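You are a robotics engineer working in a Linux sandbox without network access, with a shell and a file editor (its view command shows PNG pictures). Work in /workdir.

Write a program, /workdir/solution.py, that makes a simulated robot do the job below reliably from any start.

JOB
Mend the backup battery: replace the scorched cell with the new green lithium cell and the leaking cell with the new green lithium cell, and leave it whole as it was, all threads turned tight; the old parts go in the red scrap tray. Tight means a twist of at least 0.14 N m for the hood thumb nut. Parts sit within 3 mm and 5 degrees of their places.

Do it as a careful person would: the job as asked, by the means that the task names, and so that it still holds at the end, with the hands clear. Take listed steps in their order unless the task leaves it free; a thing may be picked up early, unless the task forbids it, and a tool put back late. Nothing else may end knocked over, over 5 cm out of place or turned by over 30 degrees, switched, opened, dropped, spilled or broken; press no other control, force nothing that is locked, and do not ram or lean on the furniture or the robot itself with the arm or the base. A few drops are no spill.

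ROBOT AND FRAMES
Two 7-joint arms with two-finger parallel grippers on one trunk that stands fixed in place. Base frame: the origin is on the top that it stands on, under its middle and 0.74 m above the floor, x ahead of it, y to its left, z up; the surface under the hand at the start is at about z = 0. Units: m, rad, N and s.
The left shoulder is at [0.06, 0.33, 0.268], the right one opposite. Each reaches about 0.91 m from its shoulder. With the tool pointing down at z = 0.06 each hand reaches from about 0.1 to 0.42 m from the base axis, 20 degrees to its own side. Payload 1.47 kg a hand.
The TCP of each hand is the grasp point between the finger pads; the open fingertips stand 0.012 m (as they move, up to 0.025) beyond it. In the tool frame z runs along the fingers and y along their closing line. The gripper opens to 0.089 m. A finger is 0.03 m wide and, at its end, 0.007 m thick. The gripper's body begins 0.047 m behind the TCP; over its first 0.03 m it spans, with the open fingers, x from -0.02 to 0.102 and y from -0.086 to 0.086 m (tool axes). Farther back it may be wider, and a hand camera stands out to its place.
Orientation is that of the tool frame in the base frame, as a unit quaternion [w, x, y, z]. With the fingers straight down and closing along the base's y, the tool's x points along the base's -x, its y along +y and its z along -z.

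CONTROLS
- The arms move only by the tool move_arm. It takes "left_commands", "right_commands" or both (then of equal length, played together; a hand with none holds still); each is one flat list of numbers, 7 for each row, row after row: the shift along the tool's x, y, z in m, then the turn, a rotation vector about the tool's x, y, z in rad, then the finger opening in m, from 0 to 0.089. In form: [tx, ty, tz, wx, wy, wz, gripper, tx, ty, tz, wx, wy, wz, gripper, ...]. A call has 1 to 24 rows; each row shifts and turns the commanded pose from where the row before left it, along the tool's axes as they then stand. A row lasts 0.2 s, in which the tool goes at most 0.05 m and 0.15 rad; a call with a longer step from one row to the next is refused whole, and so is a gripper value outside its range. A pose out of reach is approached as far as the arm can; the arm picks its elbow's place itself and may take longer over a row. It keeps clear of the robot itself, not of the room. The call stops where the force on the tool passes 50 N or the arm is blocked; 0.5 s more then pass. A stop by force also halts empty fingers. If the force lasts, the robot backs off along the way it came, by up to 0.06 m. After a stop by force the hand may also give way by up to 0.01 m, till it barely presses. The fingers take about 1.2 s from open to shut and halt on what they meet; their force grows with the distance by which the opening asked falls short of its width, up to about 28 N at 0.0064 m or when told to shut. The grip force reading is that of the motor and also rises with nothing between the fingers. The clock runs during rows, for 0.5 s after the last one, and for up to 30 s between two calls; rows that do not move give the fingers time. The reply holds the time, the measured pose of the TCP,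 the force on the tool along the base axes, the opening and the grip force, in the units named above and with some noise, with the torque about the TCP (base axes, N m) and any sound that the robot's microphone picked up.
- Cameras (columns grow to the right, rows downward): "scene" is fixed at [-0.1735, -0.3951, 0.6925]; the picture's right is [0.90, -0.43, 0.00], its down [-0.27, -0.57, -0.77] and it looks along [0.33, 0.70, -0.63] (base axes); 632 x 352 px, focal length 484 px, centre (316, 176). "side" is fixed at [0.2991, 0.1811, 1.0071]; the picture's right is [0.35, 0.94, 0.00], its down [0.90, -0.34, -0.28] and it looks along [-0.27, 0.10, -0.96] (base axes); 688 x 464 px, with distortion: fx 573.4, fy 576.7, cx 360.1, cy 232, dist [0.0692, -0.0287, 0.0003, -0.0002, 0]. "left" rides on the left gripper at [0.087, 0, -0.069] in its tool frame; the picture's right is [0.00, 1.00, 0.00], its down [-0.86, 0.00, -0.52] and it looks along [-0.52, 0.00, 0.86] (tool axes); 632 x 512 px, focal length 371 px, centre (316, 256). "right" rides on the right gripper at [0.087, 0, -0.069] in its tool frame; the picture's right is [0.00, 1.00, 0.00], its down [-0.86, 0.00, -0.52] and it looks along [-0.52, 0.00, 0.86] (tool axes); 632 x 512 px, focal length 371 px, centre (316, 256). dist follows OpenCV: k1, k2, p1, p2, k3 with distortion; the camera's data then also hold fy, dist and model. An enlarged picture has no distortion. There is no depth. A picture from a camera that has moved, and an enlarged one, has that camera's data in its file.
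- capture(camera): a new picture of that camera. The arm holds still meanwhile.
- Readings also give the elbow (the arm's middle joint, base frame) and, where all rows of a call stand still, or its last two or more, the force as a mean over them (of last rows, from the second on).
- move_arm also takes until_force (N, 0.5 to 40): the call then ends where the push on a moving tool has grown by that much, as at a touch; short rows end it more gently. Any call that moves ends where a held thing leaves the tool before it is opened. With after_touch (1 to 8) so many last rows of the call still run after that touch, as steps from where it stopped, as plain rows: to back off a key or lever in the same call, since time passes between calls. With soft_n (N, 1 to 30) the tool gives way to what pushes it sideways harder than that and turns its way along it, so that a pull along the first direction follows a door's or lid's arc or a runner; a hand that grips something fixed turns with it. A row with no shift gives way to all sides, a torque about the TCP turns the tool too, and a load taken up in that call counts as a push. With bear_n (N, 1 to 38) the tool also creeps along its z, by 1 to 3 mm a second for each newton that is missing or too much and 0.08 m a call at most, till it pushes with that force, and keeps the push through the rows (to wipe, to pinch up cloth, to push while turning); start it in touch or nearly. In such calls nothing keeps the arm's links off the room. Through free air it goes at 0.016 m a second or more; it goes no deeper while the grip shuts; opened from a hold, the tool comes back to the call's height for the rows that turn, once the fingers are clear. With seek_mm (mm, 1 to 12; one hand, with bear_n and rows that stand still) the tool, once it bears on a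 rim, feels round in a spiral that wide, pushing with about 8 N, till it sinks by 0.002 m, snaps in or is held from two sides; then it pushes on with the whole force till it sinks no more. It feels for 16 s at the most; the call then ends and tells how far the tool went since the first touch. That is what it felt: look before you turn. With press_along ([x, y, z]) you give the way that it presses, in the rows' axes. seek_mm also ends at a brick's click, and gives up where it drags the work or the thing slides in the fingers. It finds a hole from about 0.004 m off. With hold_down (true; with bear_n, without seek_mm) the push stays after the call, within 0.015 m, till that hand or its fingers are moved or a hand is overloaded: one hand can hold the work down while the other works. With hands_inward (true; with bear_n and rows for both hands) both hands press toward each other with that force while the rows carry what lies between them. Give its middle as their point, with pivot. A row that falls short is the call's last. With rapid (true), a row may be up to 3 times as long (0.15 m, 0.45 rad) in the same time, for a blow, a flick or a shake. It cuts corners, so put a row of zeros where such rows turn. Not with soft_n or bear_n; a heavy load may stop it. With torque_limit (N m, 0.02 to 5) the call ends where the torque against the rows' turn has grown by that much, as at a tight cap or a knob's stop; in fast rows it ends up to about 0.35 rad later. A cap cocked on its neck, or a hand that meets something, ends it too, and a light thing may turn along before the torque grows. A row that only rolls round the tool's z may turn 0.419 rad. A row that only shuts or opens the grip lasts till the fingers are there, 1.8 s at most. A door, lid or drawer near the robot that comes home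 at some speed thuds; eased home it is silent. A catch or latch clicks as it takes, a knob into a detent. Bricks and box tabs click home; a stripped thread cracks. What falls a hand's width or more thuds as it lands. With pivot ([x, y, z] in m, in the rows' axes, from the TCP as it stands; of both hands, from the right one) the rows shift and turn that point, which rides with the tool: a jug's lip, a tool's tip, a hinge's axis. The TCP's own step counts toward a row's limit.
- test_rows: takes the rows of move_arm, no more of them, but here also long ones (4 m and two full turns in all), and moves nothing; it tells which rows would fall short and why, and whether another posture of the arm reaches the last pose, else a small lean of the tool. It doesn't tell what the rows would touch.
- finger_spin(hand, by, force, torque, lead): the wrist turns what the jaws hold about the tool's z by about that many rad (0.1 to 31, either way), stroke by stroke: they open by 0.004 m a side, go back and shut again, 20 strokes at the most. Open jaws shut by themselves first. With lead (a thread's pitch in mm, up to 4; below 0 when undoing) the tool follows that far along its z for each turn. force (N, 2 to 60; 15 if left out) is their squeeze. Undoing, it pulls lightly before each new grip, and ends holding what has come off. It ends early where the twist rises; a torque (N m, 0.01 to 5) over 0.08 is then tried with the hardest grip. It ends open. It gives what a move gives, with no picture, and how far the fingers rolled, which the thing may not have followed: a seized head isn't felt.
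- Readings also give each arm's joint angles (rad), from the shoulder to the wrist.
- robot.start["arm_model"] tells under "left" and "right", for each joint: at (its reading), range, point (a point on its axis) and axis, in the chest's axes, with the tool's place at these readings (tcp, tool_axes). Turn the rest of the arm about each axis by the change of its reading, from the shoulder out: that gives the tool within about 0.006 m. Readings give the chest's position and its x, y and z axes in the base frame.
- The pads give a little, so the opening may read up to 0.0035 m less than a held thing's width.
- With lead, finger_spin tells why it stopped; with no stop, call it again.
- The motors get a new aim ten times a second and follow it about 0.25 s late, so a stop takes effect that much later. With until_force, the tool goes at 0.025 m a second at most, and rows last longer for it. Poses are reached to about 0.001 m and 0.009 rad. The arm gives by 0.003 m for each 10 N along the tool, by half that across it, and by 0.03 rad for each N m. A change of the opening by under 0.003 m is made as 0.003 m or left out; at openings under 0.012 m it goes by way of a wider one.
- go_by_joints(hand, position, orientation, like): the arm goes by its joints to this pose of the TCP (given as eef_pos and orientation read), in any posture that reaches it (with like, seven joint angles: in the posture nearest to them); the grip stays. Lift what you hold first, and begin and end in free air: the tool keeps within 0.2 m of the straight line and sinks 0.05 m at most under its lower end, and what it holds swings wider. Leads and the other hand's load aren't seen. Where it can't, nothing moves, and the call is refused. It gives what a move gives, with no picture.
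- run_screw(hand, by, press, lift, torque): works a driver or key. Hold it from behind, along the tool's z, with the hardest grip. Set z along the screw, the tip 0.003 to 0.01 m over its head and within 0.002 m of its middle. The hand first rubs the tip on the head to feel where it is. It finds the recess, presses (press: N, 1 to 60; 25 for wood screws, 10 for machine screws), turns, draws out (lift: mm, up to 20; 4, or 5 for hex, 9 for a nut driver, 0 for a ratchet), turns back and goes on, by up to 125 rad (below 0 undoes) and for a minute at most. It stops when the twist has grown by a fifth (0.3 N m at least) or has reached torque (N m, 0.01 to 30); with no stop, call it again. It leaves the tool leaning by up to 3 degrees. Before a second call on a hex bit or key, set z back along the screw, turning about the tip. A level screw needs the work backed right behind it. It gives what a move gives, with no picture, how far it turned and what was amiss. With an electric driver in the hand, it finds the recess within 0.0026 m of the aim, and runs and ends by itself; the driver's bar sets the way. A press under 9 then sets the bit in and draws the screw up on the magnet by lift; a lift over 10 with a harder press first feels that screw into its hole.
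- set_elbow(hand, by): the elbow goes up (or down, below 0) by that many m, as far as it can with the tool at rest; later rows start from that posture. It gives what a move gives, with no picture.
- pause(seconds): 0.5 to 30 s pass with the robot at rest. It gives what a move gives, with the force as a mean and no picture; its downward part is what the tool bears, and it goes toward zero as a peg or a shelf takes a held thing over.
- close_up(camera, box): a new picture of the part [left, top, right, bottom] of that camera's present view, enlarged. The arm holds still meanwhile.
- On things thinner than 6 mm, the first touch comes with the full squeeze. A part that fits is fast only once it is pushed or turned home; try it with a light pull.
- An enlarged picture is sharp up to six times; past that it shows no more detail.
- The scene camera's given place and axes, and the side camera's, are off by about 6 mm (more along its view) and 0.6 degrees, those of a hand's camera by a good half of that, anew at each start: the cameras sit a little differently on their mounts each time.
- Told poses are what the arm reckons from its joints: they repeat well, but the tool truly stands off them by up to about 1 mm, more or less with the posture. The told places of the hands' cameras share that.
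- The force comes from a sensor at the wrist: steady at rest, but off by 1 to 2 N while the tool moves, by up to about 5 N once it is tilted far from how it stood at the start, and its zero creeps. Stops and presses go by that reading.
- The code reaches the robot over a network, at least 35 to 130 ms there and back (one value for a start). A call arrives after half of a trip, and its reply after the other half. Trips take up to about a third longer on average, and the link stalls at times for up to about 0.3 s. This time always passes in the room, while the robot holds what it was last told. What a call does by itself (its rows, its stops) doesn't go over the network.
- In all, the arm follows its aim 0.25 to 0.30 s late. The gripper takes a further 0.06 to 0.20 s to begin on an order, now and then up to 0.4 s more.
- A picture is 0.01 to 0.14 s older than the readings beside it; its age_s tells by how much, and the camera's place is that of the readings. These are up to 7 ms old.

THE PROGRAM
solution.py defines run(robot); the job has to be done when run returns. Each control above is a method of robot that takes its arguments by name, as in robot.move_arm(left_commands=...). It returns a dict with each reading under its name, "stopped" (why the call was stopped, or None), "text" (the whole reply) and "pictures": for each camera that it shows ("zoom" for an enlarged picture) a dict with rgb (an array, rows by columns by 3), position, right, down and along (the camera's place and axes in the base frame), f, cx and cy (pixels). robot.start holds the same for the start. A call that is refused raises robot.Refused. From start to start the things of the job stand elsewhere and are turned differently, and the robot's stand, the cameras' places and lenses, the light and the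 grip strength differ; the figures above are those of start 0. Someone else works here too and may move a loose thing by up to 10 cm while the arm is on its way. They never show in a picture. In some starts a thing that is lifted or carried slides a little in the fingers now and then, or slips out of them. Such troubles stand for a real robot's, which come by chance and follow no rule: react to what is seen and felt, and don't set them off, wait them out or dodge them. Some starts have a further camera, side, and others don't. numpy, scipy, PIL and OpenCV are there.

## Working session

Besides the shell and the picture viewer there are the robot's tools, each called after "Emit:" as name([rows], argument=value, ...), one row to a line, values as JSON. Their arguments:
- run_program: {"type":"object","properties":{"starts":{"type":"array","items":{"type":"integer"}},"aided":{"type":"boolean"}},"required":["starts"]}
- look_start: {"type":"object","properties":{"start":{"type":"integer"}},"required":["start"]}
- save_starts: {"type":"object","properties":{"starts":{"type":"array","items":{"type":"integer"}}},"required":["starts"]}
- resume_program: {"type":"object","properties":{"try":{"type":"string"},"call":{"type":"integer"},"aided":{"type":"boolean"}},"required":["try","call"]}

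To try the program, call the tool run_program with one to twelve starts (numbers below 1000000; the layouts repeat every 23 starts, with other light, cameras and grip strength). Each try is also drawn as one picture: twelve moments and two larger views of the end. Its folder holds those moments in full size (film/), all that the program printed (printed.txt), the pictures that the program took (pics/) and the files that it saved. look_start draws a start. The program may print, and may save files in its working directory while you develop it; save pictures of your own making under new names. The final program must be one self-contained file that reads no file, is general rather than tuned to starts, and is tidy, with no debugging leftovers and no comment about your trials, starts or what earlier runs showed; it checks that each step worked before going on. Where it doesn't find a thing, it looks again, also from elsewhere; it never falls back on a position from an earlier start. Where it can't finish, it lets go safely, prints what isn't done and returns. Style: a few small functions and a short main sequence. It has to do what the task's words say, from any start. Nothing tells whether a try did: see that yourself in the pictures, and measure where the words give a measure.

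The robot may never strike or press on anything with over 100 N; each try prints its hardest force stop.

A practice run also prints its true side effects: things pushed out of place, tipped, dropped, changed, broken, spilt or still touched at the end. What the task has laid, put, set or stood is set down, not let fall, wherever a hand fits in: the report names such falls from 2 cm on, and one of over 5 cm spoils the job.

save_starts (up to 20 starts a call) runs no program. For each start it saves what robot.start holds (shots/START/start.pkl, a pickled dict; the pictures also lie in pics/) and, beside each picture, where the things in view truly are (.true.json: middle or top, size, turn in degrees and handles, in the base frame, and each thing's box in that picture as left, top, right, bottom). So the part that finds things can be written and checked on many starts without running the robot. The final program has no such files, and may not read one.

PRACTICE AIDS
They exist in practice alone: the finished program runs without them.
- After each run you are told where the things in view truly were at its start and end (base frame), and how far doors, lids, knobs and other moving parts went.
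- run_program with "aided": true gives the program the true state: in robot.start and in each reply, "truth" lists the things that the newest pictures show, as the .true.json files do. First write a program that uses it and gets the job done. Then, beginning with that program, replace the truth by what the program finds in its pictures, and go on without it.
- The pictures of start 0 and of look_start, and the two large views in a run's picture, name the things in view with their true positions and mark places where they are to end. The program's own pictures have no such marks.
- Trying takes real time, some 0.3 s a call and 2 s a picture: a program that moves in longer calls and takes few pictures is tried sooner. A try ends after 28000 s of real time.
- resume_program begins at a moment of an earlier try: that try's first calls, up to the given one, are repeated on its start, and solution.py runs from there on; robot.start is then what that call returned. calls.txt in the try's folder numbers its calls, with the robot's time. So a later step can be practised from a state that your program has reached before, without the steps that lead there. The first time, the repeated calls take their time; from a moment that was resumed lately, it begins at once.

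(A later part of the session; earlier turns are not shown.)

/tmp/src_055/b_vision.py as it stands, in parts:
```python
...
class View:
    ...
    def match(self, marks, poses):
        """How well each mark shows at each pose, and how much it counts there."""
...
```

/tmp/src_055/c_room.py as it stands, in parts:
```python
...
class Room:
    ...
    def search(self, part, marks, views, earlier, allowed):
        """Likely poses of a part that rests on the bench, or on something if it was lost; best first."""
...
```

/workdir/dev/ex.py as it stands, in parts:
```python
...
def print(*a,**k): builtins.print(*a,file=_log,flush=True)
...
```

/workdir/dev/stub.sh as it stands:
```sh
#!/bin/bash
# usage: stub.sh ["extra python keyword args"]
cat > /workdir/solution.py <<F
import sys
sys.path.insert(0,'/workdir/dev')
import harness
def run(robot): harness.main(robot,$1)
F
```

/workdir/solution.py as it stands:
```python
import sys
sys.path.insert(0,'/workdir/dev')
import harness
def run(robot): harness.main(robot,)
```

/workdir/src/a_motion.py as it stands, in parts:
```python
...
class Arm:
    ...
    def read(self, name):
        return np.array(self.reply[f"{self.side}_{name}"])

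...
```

Emit:
run_program(starts=[436,645,606,625,659,630,639,642], aided=true)

```text
start 436: the program ran to its end; ended at 1222 s after 1058 calls; force stops 0; side effects: none; picture: runs/065_start436/film.png
truly, at the start (base frame, m): backup battery base middle [0.278, 0.083, 0.054], turned -82.0 degrees; green lithium cell middle [0.272, 0.128, 0.043], turned -82.0 degrees; green lithium cell middle [0.13, 0.259, 0.009], turned -84.0 degrees; green lithium cell middle [0.28, 0.069, 0.043], turned -82.0 degrees; green lithium cell middle [0.261, 0.347, 0.009], turned -91.0 degrees; grey battery hood middle [0.278, 0.083, 0.082], turned -82.0 degrees; hood thumb nut middle [0.268, 0.157, 0.1], turned -82.0 degrees; hood thumb nut middle [0.288, 0.01, 0.1], turned -82.0 degrees; scorched cell middle [0.276, 0.098, 0.043], turned -82.0 degrees; leaking cell middle [0.284, 0.039, 0.043], turned -82.0 degrees; red scrap tray top [0.135, -0.054, 0.004], turned -16.0 degrees; battery leaflet middle [0.448, 0.048, 0.133], turned -90.0 degrees; blue cloth middle [0.43, 0.425, 0.022], its own corners [[0.35, 0.465, 0.009], [0.375, 0.435, 0.001], [0.477, 0.326, 0.001], [0.423, 0.507, 0.006]], 21% lying open; teal t-shirt middle [0.479, -0.283, 0.035], its own corners (two of the hem, then the upper outer ends) [[0.56, -0.287, 0.002], [0.484, -0.306, 0.001], [0.463, -0.184, 0.001], [0.54, -0.356, 0.003]], the middle of its top edge [0.387, -0.23, 0.002], 17% lying open; new cell holder middle [0.198, 0.304, 0.01], turned -91.0 degrees; six pole terminal middle [0.188, 0.202, 0.011], turned -92.0 degrees
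truly, at the end (base frame, m): backup battery base middle [0.279, 0.085, 0.054], turned -83.0 degrees; green lithium cell middle [0.273, 0.129, 0.043], turned -83.0 degrees; green lithium cell middle [0.284, 0.04, 0.043], turned 67.0 degrees; green lithium cell middle [0.28, 0.07, 0.043], turned -83.0 degrees; green lithium cell middle [0.277, 0.099, 0.043], turned 36.0 degrees; red contact board middle [0.279, 0.084, 0.083], turned -83.0 degrees; grey battery hood middle [0.278, 0.085, 0.082], turned -83.0 degrees; hood thumb nut middle [0.27, 0.158, 0.1], turned 159.0 degrees; hood thumb nut middle [0.288, 0.011, 0.1], turned 121.0 degrees; scorched cell middle [0.141, -0.031, 0.037], turned -90.0 degrees; leaking cell middle [0.153, -0.058, 0.037], turned -59.0 degrees; red scrap tray top [0.135, -0.054, 0.004], turned -16.0 degrees; six pole terminal middle [0.188, 0.202, 0.011], turned -92.0 degrees; folded teal t-shirt middle [0.293, -0.511, 0.031], turned -89.0 degrees; new cell holder middle [0.197, 0.304, 0.01], turned -90.0 degrees; folded teal t-shirt middle [0.302, -0.506, 0.01], turned -91.0 degrees
The battery is mended.

start 645: the program ran to its end; ended at 1198 s after 1217 calls; force stops 0; side effects: none; picture: runs/065_start645/film.png
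truly, at the start (base frame, m): backup battery base middle [0.28, 0.077, 0.054], turned -66.0 degrees; green lithium cell middle [0.261, 0.118, 0.043], turned -66.0 degrees; green lithium cell middle [0.235, 0.388, 0.033], turned -23.0 degrees; green lithium cell middle [0.286, 0.064, 0.043], turned -66.0 degrees; green lithium cell middle [0.182, 0.297, 0.039], turned -64.0 degrees; red contact board middle [0.28, 0.077, 0.083], turned -66.0 degrees; grey battery hood middle [0.28, 0.077, 0.082], turned -66.0 degrees; hood thumb nut middle [0.249, 0.145, 0.1], turned -66.0 degrees; hood thumb nut middle [0.31, 0.01, 0.1], turned -66.0 degrees; scorched cell middle [0.274, 0.091, 0.043], turned -66.0 degrees; leaking cell middle [0.298, 0.036, 0.043], turned -66.0 degrees; red scrap tray top [0.265, -0.127, 0.004], turned 97.0 degrees; battery leaflet middle [0.493, 0.105, 0.133], turned -89.0 degrees; blue cloth middle [0.43, 0.425, 0.022], its own corners [[0.35, 0.465, 0.009], [0.375, 0.435, 0.001], [0.477, 0.326, 0.001], [0.423, 0.507, 0.006]], 21% lying open; six pole terminal middle [0.188, 0.202, 0.011], turned -92.0 degrees; new cell holder middle [0.171, 0.319, 0.01], turned -64.0 degrees
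truly, at the end (base frame, m): backup battery base middle [0.281, 0.078, 0.054], turned -66.0 degrees; green lithium cell middle [0.263, 0.119, 0.043], turned -66.0 degrees; green lithium cell middle [0.299, 0.036, 0.043], turned -104.0 degrees; green lithium cell middle [0.287, 0.064, 0.043], turned -66.0 degrees; green lithium cell middle [0.275, 0.091, 0.043], turned -149.0 degrees; red contact board middle [0.281, 0.078, 0.083], turned -66.0 degrees; grey battery hood middle [0.281, 0.077, 0.082], turned -66.0 degrees; hood thumb nut middle [0.251, 0.145, 0.1], turned 74.0 degrees; hood thumb nut middle [0.311, 0.01, 0.1], turned 115.0 degrees; scorched cell middle [0.263, -0.107, 0.037], turned -90.0 degrees; leaking cell middle [0.288, -0.123, 0.037], turned -30.0 degrees; red scrap tray top [0.265, -0.127, 0.004], turned 97.0 degrees; six pole terminal middle [0.188, 0.202, 0.011], turned -92.0 degrees; folded teal t-shirt middle [0.293, -0.511, 0.031], turned -89.0 degrees; folded teal t-shirt middle [0.302, -0.506, 0.01], turned -91.0 degrees; new cell holder middle [0.171, 0.319, 0.01], turned -64.0 degrees
The battery is mended.

start 606: the program ran to its end; ended at 1262 s after 1266 calls; force stops 0; side effects: none; picture: runs/065_start606/film.png
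truly, at the start (base frame, m): backup battery base middle [0.286, 0.42, 0.054], turned -79.0 degrees; green lithium cell middle [0.277, 0.464, 0.043], turned -79.0 degrees; green lithium cell middle [0.153, 0.492, 0.033], turned 146.0 degrees; green lithium cell middle [0.289, 0.405, 0.043], turned -79.0 degrees; green lithium cell middle [0.181, 0.372, 0.039], turned -134.0 degrees; red contact board middle [0.286, 0.42, 0.083], turned -79.0 degrees; grey battery hood middle [0.286, 0.42, 0.082], turned -79.0 degrees; hood thumb nut middle [0.272, 0.492, 0.1], turned -79.0 degrees; hood thumb nut middle [0.301, 0.347, 0.1], turned -79.0 degrees; scorched cell middle [0.283, 0.435, 0.043], turned -79.0 degrees; leaking cell middle [0.295, 0.376, 0.043], turned -79.0 degrees; red scrap tray top [0.188, 0.007, 0.004], turned 88.0 degrees; battery leaflet middle [0.474, 0.155, 0.133], turned -85.0 degrees; white key switch middle [0.149, 0.969, 0.017], turned -90.0 degrees; red scrap tray middle [0.188, 0.007, 0.014], turned -92.0 degrees; orange key switch middle [0.191, 0.969, 0.017], turned -90.0 degrees
truly, at the end (base frame, m): backup battery base middle [0.285, 0.42, 0.054], turned -78.0 degrees; green lithium cell middle [0.276, 0.464, 0.043], turned -78.0 degrees; green lithium cell middle [0.294, 0.375, 0.043], turned 6.0 degrees; green lithium cell middle [0.288, 0.405, 0.043], turned -78.0 degrees; green lithium cell middle [0.281, 0.434, 0.043], turned -71.0 degrees; red contact board middle [0.284, 0.42, 0.083], turned -78.0 degrees; grey battery hood middle [0.285, 0.419, 0.082], turned -78.0 degrees; hood thumb nut middle [0.269, 0.492, 0.1], turned 85.0 degrees; hood thumb nut middle [0.3, 0.347, 0.1], turned 77.0 degrees; scorched cell middle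 [0.188, 0.025, 0.037], turned 100.0 degrees; leaking cell middle [0.212, 0.005, 0.037], turned -60.0 degrees; red scrap tray top [0.188, 0.007, 0.004], turned 88.0 degrees; folded teal t-shirt middle [0.293, -0.411, 0.031], turned -89.0 degrees; six pole terminal middle [0.188, 0.302, 0.011], turned -92.0 degrees; folded teal t-shirt middle [0.301, -0.406, 0.01], turned -91.0 degrees; new cell holder middle [0.181, 0.419, 0.01], turned -89.0 degrees
mount board: the board is not between the fingers
The battery is mended.

start 625: the program ran to its end; ended at 1304 s after 1203 calls; force stops 0; side effects: none; picture: runs/065_start625/film.png
truly, at the start (base frame, m): backup battery base middle [0.302, 0.164, 0.054], turned -113.0 degrees; green lithium cell middle [0.319, 0.206, 0.043], turned -113.0 degrees; green lithium cell middle [0.179, 0.318, 0.039], turned -107.0 degrees; green lithium cell middle [0.296, 0.15, 0.043], turned -113.0 degrees; green lithium cell middle [0.235, 0.285, 0.033], turned -89.0 degrees; red contact board middle [0.302, 0.164, 0.083], turned -113.0 degrees; grey battery hood middle [0.302, 0.164, 0.082], turned -113.0 degrees; hood thumb nut middle [0.33, 0.232, 0.1], turned -113.0 degrees; hood thumb nut middle [0.273, 0.096, 0.1], turned -113.0 degrees; scorched cell middle [0.308, 0.178, 0.043], turned -113.0 degrees; leaking cell middle [0.284, 0.122, 0.043], turned -113.0 degrees; red scrap tray top [0.217, -0.063, 0.004], turned 12.0 degrees; battery leaflet middle [0.504, 0.09, 0.133], turned -88.0 degrees; red scrap tray middle [0.217, -0.063, 0.014], turned -168.0 degrees; blue cloth middle [0.43, 0.425, 0.022], its own corners [[0.35, 0.465, 0.009], [0.375, 0.435, 0.001], [0.477, 0.326, 0.001], [0.423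, 0.507, 0.006]], 21% lying open; teal t-shirt middle [0.479, -0.283, 0.035], its own corners (two of the hem, then the upper outer ends) [[0.56, -0.287, 0.002], [0.484, -0.306, 0.001], [0.463, -0.184, 0.001], [0.54, -0.356, 0.003]], the middle of its top edge [0.387, -0.23, 0.002], 17% lying open
truly, at the end (base frame, m): backup battery base middle [0.303, 0.168, 0.054], turned -112.0 degrees; green lithium cell middle [0.32, 0.209, 0.043], turned -113.0 degrees; green lithium cell middle [0.285, 0.126, 0.043], turned 143.0 degrees; green lithium cell middle [0.297, 0.154, 0.043], turned -112.0 degrees; green lithium cell middle [0.309, 0.181, 0.043], turned 172.0 degrees; red contact board middle [0.303, 0.167, 0.083], turned -112.0 degrees; grey battery hood middle [0.303, 0.168, 0.082], turned -113.0 degrees; hood thumb nut middle [0.331, 0.236, 0.1], turned 169.0 degrees; hood thumb nut middle [0.274, 0.099, 0.1], turned 23.0 degrees; scorched cell middle [0.214, -0.038, 0.037], turned -90.0 degrees; leaking cell middle [0.24, -0.058, 0.037], turned -60.0 degrees; red scrap tray top [0.217, -0.063, 0.004], turned 12.0 degrees; folded teal t-shirt middle [0.293, -0.511, 0.031], turned -89.0 degrees; six pole terminal middle [0.188, 0.202, 0.011], turned -92.0 degrees; battery leaflet middle [0.504, 0.09, 0.133], turned -88.0 degrees; folded teal t-shirt middle [0.302, -0.506, 0.01], turned -91.0 degrees
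The battery is mended.

start 659: the program ran to its end; ended at 1358 s after 1065 calls; force stops 0; side effects: none; picture: runs/065_start659/film.png
truly, at the start (base frame, m): backup battery base middle [0.281, 0.09, 0.054], turned -72.0 degrees; green lithium cell middle [0.267, 0.133, 0.043], turned -72.0 degrees; green lithium cell middle [0.15, 0.251, 0.009], turned -79.0 degrees; green lithium cell middle [0.25, 0.392, 0.009], turned 165.0 degrees; red contact board middle [0.281, 0.09, 0.083], turned -72.0 degrees; grey battery hood middle [0.281, 0.09, 0.082], turned -72.0 degrees; hood thumb nut middle [0.258, 0.161, 0.1], turned -72.0 degrees; hood thumb nut middle [0.304, 0.02, 0.1], turned -72.0 degrees; red scrap tray top [0.236, -0.091, 0.004], turned 87.0 degrees; battery leaflet middle [0.477, 0.088, 0.133], turned -95.0 degrees; blue cloth middle [0.431, 0.425, 0.022], its own corners [[0.35, 0.464, 0.009], [0.375, 0.434, 0.001], [0.477, 0.326, 0.001], [0.423, 0.507, 0.006]], 21% lying open; new cell holder middle [0.216, 0.309, 0.01], turned -96.0 degrees; teal t-shirt middle [0.479, -0.283, 0.035], its own corners (two of the hem, then the upper outer ends) [[0.56, -0.288, 0.002], [0.484, -0.306, 0.001], [0.463, -0.185, 0.001], [0.54, -0.356, 0.003]], the middle of its top edge [0.387, -0.231, 0.002], 17% lying open; six pole terminal middle [0.188, 0.202, 0.011], turned -92.0 degrees; red scrap tray middle [0.236, -0.091, 0.014], turned -93.0 degrees
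truly, at the end (base frame, m): backup battery base middle [0.281, 0.09, 0.054], turned -73.0 degrees; green lithium cell middle [0.268, 0.133, 0.043], turned -73.0 degrees; green lithium cell middle [0.295, 0.047, 0.043], turned -147.0 degrees; green lithium cell middle [0.277, 0.104, 0.043], turned 25.0 degrees; red contact board middle [0.282, 0.09, 0.083], turned -73.0 degrees; grey battery hood middle [0.281, 0.091, 0.082], turned -73.0 degrees; hood thumb nut middle [0.259, 0.161, 0.1], turned 80.0 degrees; hood thumb nut middle [0.303, 0.019, 0.1], turned -167.0 degrees; scorched cell middle [0.237, -0.072, 0.037], turned -90.0 degrees; leaking cell middle [0.261, -0.092, 0.037], turned -60.0 degrees; red scrap tray top [0.236, -0.091, 0.004], turned 87.0 degrees; six pole terminal middle [0.188, 0.202, 0.011], turned -92.0 degrees; folded teal t-shirt middle [0.293, -0.511, 0.031], turned -89.0 degrees; new cell holder middle [0.216, 0.309, 0.01], turned -96.0 degrees; folded teal t-shirt middle [0.301, -0.506, 0.01], turned -91.0 degrees; battery leaflet middle [0.477, 0.088, 0.133], turned -95.0 degrees
The battery is mended.

start 630: the program ran to its end; ended at 1169 s after 1082 calls; force stops 0; side effects: none; picture: runs/065_start630/film.png
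truly, at the start (base frame, m): backup battery base middle [0.083, 0.149, 0.054], turned -106.0 degrees; green lithium cell middle [0.235, 0.35, 0.033], turned 143.0 degrees; green lithium cell middle [0.189, 0.41, 0.039], turned -130.0 degrees; red contact board middle [0.083, 0.149, 0.083], turned -106.0 degrees; grey battery hood middle [0.083, 0.149, 0.082], turned -106.0 degrees; hood thumb nut middle [0.103, 0.221, 0.1], turned -106.0 degrees; hood thumb nut middle [0.063, 0.078, 0.1], turned -106.0 degrees; red scrap tray top [0.268, -0.038, 0.004], turned 68.0 degrees; blue cloth middle [0.431, 0.475, 0.022], its own corners [[0.35, 0.514, 0.009], [0.375, 0.484, 0.001], [0.477, 0.376, 0.001], [0.423, 0.557, 0.006]], 21% lying open; battery leaflet middle [0.5, 0.107, 0.133], turned -94.0 degrees; new cell holder middle [0.167, 0.4, 0.01], turned -81.0 degrees; teal t-shirt middle [0.479, -0.233, 0.035], its own corners (two of the hem, then the upper outer ends) [[0.56, -0.238, 0.002], [0.484, -0.256, 0.001], [0.463, -0.135, 0.001], [0.54, -0.306, 0.003]], the middle of its top edge [0.387, -0.181, 0.002], 17% lying open; red scrap tray middle [0.268, -0.038, 0.014], turned -112.0 degrees; six pole terminal middle [0.188, 0.252, 0.011], turned -92.0 degrees
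truly, at the end (base frame, m): backup battery base middle [0.083, 0.151, 0.054], turned -106.0 degrees; green lithium cell middle [0.07, 0.107, 0.043], turned 32.0 degrees; green lithium cell middle [0.087, 0.165, 0.043], turned 97.0 degrees; red contact board middle [0.083, 0.151, 0.083], turned -106.0 degrees; grey battery hood middle [0.083, 0.15, 0.082], turned -106.0 degrees; hood thumb nut middle [0.103, 0.222, 0.1], turned 31.0 degrees; hood thumb nut middle [0.062, 0.079, 0.1], turned -20.0 degrees; scorched cell middle [0.245, -0.029, 0.037], turned -90.0 degrees; leaking cell middle [0.262, -0.056, 0.037], turned -60.0 degrees; red scrap tray top [0.268, -0.038, 0.004], turned 68.0 degrees; folded teal t-shirt middle [0.293, -0.461, 0.031], turned -89.0 degrees; folded teal t-shirt middle [0.301, -0.456, 0.01], turned -91.0 degrees; six pole terminal middle [0.188, 0.252, 0.011], turned -92.0 degrees; relay box middle [0.228, -0.248, 0.013], turned -90.0 degrees; teal t-shirt middle [0.479, -0.233, 0.035], its own corners (two of the hem, then the upper outer ends) [[0.56, -0.238, 0.002], [0.484, -0.256, 0.001], [0.463, -0.135, 0.001], [0.54, -0.306, 0.003]], the middle of its top edge [0.387, -0.181, 0.002], 17% lying open; red scrap tray middle [0.268, -0.038, 0.014], turned -112.0 degrees
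The battery is mended.

start 639: the program ran to its end; ended at 1579 s after 1268 calls; force stops 0; side effects: none; picture: runs/065_start639/film.png
truly, at the start (base frame, m): backup battery base middle [0.111, 0.163, 0.054], turned -114.0 degrees; green lithium cell middle [0.111, 0.462, 0.009], turned 85.0 degrees; green lithium cell middle [0.236, 0.473, 0.033], turned 112.0 degrees; grey battery hood middle [0.111, 0.163, 0.082], turned -114.0 degrees; hood thumb nut middle [0.141, 0.231, 0.1], turned -114.0 degrees; hood thumb nut middle [0.081, 0.095, 0.1], turned -114.0 degrees; red scrap tray top [0.203, -0.029, 0.004], turned 87.0 degrees; battery leaflet middle [0.464, 0.165, 0.133], turned -94.0 degrees; blue cloth middle [0.43, 0.525, 0.022], its own corners [[0.35, 0.565, 0.009], [0.375, 0.535, 0.001], [0.477, 0.426, 0.001], [0.423, 0.607, 0.006]], 21% lying open; red scrap tray middle [0.203, -0.029, 0.014], turned -93.0 degrees; new cell holder middle [0.183, 0.42, 0.01], turned -95.0 degrees; teal t-shirt middle [0.479, -0.183, 0.035], its own corners (two of the hem, then the upper outer ends) [[0.56, -0.187, 0.002], [0.484, -0.206, 0.001], [0.463, -0.084, 0.001], [0.54, -0.256, 0.003]], the middle of its top edge [0.387, -0.13, 0.002], 17% lying open; six pole terminal middle [0.188, 0.302, 0.011], turned -92.0 degrees
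truly, at the end (base frame, m): backup battery base middle [0.111, 0.163, 0.054], turned -114.0 degrees; green lithium cell middle [0.092, 0.122, 0.043], turned -108.0 degrees; green lithium cell middle [0.117, 0.176, 0.043], turned -42.0 degrees; grey battery hood middle [0.111, 0.163, 0.082], turned -114.0 degrees; hood thumb nut middle [0.141, 0.231, 0.1], turned 33.0 degrees; hood thumb nut middle [0.081, 0.095, 0.1], turned 38.0 degrees; scorched cell middle [0.204, -0.01, 0.037], turned -90.0 degrees; leaking cell middle [0.226, -0.03, 0.037], turned -60.0 degrees; red scrap tray top [0.203, -0.029, 0.004], turned 87.0 degrees; folded teal t-shirt middle [0.293, -0.411, 0.031], turned -89.0 degrees; folded teal t-shirt middle [0.301, -0.406, 0.01], turned -91.0 degrees; six pole terminal middle [0.188, 0.302, 0.011], turned -92.0 degrees; red scrap tray middle [0.203, -0.029, 0.014], turned -93.0 degrees; purple gel jar middle [0.048, -0.098, 0.023], turned -11.0 degrees; relay box middle [0.228, -0.198, 0.013], turned -90.0 degrees; new cell holder middle [0.183, 0.42, 0.01], turned -95.0 degrees
stand up spares: the new cell has left the fingers
mount board: the board is not where it should be
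mount board: the board has left the fingers
The battery is mended.

start 642: the program ran to its end; ended at 1107 s after 967 calls; force stops 0; side effects: none; picture: runs/065_start642/film.png
truly, at the start (base frame, m): backup battery base middle [0.111, 0.162, 0.054], turned -81.0 degrees; green lithium cell middle [0.104, 0.207, 0.043], turned -81.0 degrees; green lithium cell middle [0.226, 0.397, 0.033], turned 171.0 degrees; green lithium cell middle [0.113, 0.147, 0.043], turned -81.0 degrees; green lithium cell middle [0.227, 0.279, 0.033], turned 66.0 degrees; red contact board middle [0.111, 0.162, 0.083], turned -81.0 degrees; grey battery hood middle [0.111, 0.162, 0.082], turned -81.0 degrees; hood thumb nut middle [0.1, 0.235, 0.1], turned -81.0 degrees; hood thumb nut middle [0.122, 0.089, 0.1], turned -81.0 degrees; scorched cell middle [0.109, 0.177, 0.043], turned -81.0 degrees; leaking cell middle [0.118, 0.118, 0.043], turned -81.0 degrees; red scrap tray top [0.221, -0.12, 0.004], turned 152.0 degrees; battery leaflet middle [0.448, 0.078, 0.133], turned -85.0 degrees; blue cloth middle [0.43, 0.425, 0.022], its own corners [[0.35, 0.465, 0.009], [0.375, 0.435, 0.001], [0.477, 0.326, 0.001], [0.423, 0.507, 0.006]], 21% lying open; teal t-shirt middle [0.479, -0.283, 0.035], its own corners (two of the hem, then the upper outer ends) [[0.56, -0.287, 0.002], [0.484, -0.306, 0.001], [0.463, -0.184, 0.001], [0.54, -0.356, 0.003]], the middle of its top edge [0.387, -0.23, 0.002], 17% lying open; new cell holder middle [0.158, 0.345, 0.01], turned -84.0 degrees
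truly, at the end (base frame, m): backup battery base middle [0.111, 0.163, 0.054], turned -82.0 degrees; green lithium cell middle [0.105, 0.207, 0.043], turned -82.0 degrees; green lithium cell middle [0.117, 0.118, 0.043], turned 66.0 degrees; green lithium cell middle [0.113, 0.148, 0.043], turned -82.0 degrees; green lithium cell middle [0.109, 0.178, 0.043], turned -1.0 degrees; red contact board middle [0.111, 0.163, 0.083], turned -82.0 degrees; grey battery hood middle [0.111, 0.163, 0.082], turned -82.0 degrees; hood thumb nut middle [0.101, 0.236, 0.1], turned -46.0 degrees; hood thumb nut middle [0.122, 0.09, 0.1], turned 59.0 degrees; scorched cell middle [0.232, -0.098, 0.037], turned -90.0 degrees; leaking cell middle [0.237, -0.129, 0.037], turned -90.0 degrees; red scrap tray top [0.221, -0.12, 0.004], turned 152.0 degrees; six pole terminal middle [0.188, 0.202, 0.011], turned -92.0 degrees; folded teal t-shirt middle [0.293, -0.511, 0.031], turned -89.0 degrees; folded teal t-shirt middle [0.302, -0.506, 0.01], turned -91.0 degrees; relay box middle [0.228, -0.298, 0.013], turned -90.0 degrees
The battery is mended.
```

```bash
cd /workdir && cat > dev/near.py <<'E'
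"""usage: near.py PREFIX...: near misses in harness logs."""
import glob,re,sys,numpy as np
for pre in sys.argv[1:]:
  for f in sorted(glob.glob(f'/workdir/runs/{pre}*/log.txt')):
    L=open(f).read().split('\n'); step=''; out=[]; tw=[]
    for i,l in enumerate(L):
        if l.startswith('====='): step=l[6:].split('@')[0].strip()
        m=re.match(r'#(\d+) \S+ (\w+) (\w) (\d+) (.*?)p \[([^\]]*)\] F \[([^\]]*)\] Tz (\S+)',l)
        if m:
            F=np.array(m.group(7).split(','),float)
            if 'leant' in l: out.append(f'{step} #{m.group(1)} '+re.search(r'the \w+ [\w ]*leant.*?N',l).group(0) if re.search(r'the \w+ [\w ]*leant.*?N',l) else f'{step} #{m.group(1)} leant')
            if np.linalg.norm(F)>9: out.append(f'{step} #{m.group(1)} F{F.tolist()} at {m.group(6)}')
            for w in ('thud','crack'):
                if w in l: out.append(f'{step} #{m.group(1)} {w}')
            if 'seek_mm' in l: out.append(f'{step} #{m.group(1)} seek')
        if l.startswith('confirm'):
            k=re.match(r'confirm (\D+) ([0-9.]+)',l)
            if k and 0.22<float(k.group(2))<(0.3 if 'batt' in l else 0.37): out.append(f'{step} confirm {k.group(1)} {k.group(2)}')
        if l.startswith('   between') and 0.15<float(l.split()[1])<0.34: out.append(f'{step} between {l.split()[1]}')
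        if l.startswith('TROUBLE'): out.append(f'{step} {l[:70]}')
        if 'SLID' in l: out.append(f'{step} slid')
        if l.startswith('   twists'): tw.append(l.split()[-1].strip(']'))
        if l.startswith('rings'):
            v=[np.array(x.split(),float) for x in re.findall(r'\[([^\]]*)\]',l)]; s=np.sort(v[0]); li=np.sort(np.delete(v[1],v[0].argmax()))
            if s[-1]<0.85 or s[-2]>0.55 or li[1]-li[0]<0.7: out.append('rings '+l)
    print(f.split('/')[3],'twists',tw[-4:],*['\n    '+o for o in out[:14]],'...' if len(out)>14 else '')
E
python3 dev/near.py 065 058_start4{04,08,09,10,11} | cut -c1-140
```

```text
065_start436 twists ['0.3400', '0.2200'] 
    stand up spares 0 confirm new cell 0.349 
    stand up spares 0 between 0.316 
065_start606 twists ['0.2800', '0.3800'] 
    mount board 0 TROUBLE the board is not between the fingers  
    mount hood 0 slid 
065_start625 twists ['0.3300', '0.3100'] 
    mount new cell 0 #688 seek 
    mount board 0 #818 seek 
    mount nut 0 #908 seek 
    mount nut 0 #1058 seek 
065_start630 twists ['0.2800', '0.2500'] 
    take off nut 0 #133 F[0.0, 0.1, -9.0] at 0.1652, 0.1125, 0.1518 
    take off nut 0 #136 F[0.1, -0.3, -9.1] at 0.1647, 0.1117, 0.1119 
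    take off nut 0 #137 F[-0.1, -0.1, -9.2] at 0.1646, 0.1117, 0.112 
    take off nut 0 #138 F[0.2, -0.2, -9.1] at 0.1646, 0.1117, 0.112 
    put back 0 #1070 F[-0.4, 0.1, -9.9] at 0.1645, 0.1151, 0.1129 
    put back 0 #1072 F[-0.3, -0.1, -9.8] at 0.0845, 0.1495, 0.2612 
    put back 0 #1075 F[-0.7, 0.2, -9.8] at 0.0838, 0.1503, 0.2615 
    put back 0 #1076 F[-0.6, -0.1, -9.9] at 0.0828, 0.1513, 0.1107 
    put back 0 #1077 F[-0.5, -0.2, -9.7] at 0.0829, 0.1511, 0.1111 
    put back 0 #1078 F[-0.9, -0.3, -9.3] at 0.0828, 0.1506, 0.1015 
065_start639 twists ['0.2700', '0.2400'] 
    stand up spares 0 TROUBLE the new cell has left the fingers  
    take off hood 0 slid 
    take off hood 0 slid 
    mount board 0 confirm board 0.339 
    mount board 0 TROUBLE the board is not where it should be  
    mount board 1 #802 thud 
    mount board 1 TROUBLE the board has left the fingers  
    mount hood 0 #932 seek 
    mount nut 0 #976 seek 
    mount nut 0 #1126 seek 
    put back 0 #1258 F[0.5, -0.6, -9.1] at 0.1108, 0.1618, 0.1125 
    put back 0 #1261 F[0.5, -0.3, -9.0] at 0.111, 0.1622, 0.1119 
    put back 0 #1262 F[0.5, -0.4, -9.0] at 0.111, 0.1622, 0.112 
065_start642 twists ['0.2300', '0.2800'] 
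    take off nut 0 #85 F[0.3, -0.1, -9.1] at 0.1648, 0.0878, 0.1431 
    mount nut 0 #686 seek 
    mount nut 0 #828 seek 
    put back 0 #957 F[0.1, -0.6, -9.3] at 0.1116, 0.1631, 0.1423 
    put back 0 #961 F[-0.1, -0.4, -9.2] at 0.1108, 0.163, 0.1104 
    put back 0 #962 F[0.0, -0.6, -9.0] at 0.1108, 0.1628, 0.1106 
    put back 0 #963 F[0.0, -0.5, -9.1] at 0.1108, 0.163, 0.1007 
065_start645 twists ['0.2500', '0.4000'] 
065_start659 twists ['0.3500', '0.2300'] 
    stand up spares 0 confirm new cell 0.349 
    mount nut 0 #959 seek 
058_start404 twists ['0.2700', '0.2800'] 
    mount new cell 0 #848 seek 
    mount nut 0 #1157 seek 
058_start408 twists ['0.2500', '0.2600'] 
    place new cell 0 TROUBLE there is no clear way down  
    place new cell 1 TROUBLE the new cell has left the fingers  
    take off board 0 slid 
    mount hood 0 slid 
    mount nut 0 #1686 seek 
058_start409 twists ['0.3200', '0.3200'] 
    lay once new cell 0 #238 the force on the tool changed by as much the left forearm leant on something, up to 6 N 
    place new cell 0 TROUBLE there is no clear way down  
    stand up spares 0 confirm new cell 0.354 
    take off nut 0 #1364 F[-0.8, -0.3, -9.3] at 0.2363, 0.16, 0.1586 
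    mount hood 0 #1918 seek 
    put back 0 #2243 F[-0.6, -0.2, -9.2] at 0.1956, 0.1878, 0.1118 
058_start410 twists ['0.2700', '0.2300'] 
    stand up spares 0 confirm new cell 0.359 
    battery 0 #398 F[-0.4, 0.3, -9.1] at 0.2929, 0.194, 0.1114 
    battery 0 #399 F[-0.1, 0.3, -9.2] at 0.2927, 0.194, 0.1115 
    battery 0 #400 F[0.0, 0.1, -9.1] at 0.2927, 0.194, 0.1115 
    place new cell 0 TROUBLE there is no clear way down  
    place new cell 0 TROUBLE there is no clear way down  
    mount nut 0 #1465 seek 
    mount nut 0 #1606 seek 
058_start411 twists ['0.2900', '0.3300'] 
    take off nut 0 #374 F[-0.4, 0.4, -9.0] at 0.164, 0.1007, 0.1126 
    take off nut 0 #379 F[-0.1, 0.1, -9.0] at 0.1638, 0.1006, 0.112 
    mount nut 0 #972 seek 
```

```bash
cd /workdir && dev/stub.sh "scramble=0.6"
```

```text
(no output)
```

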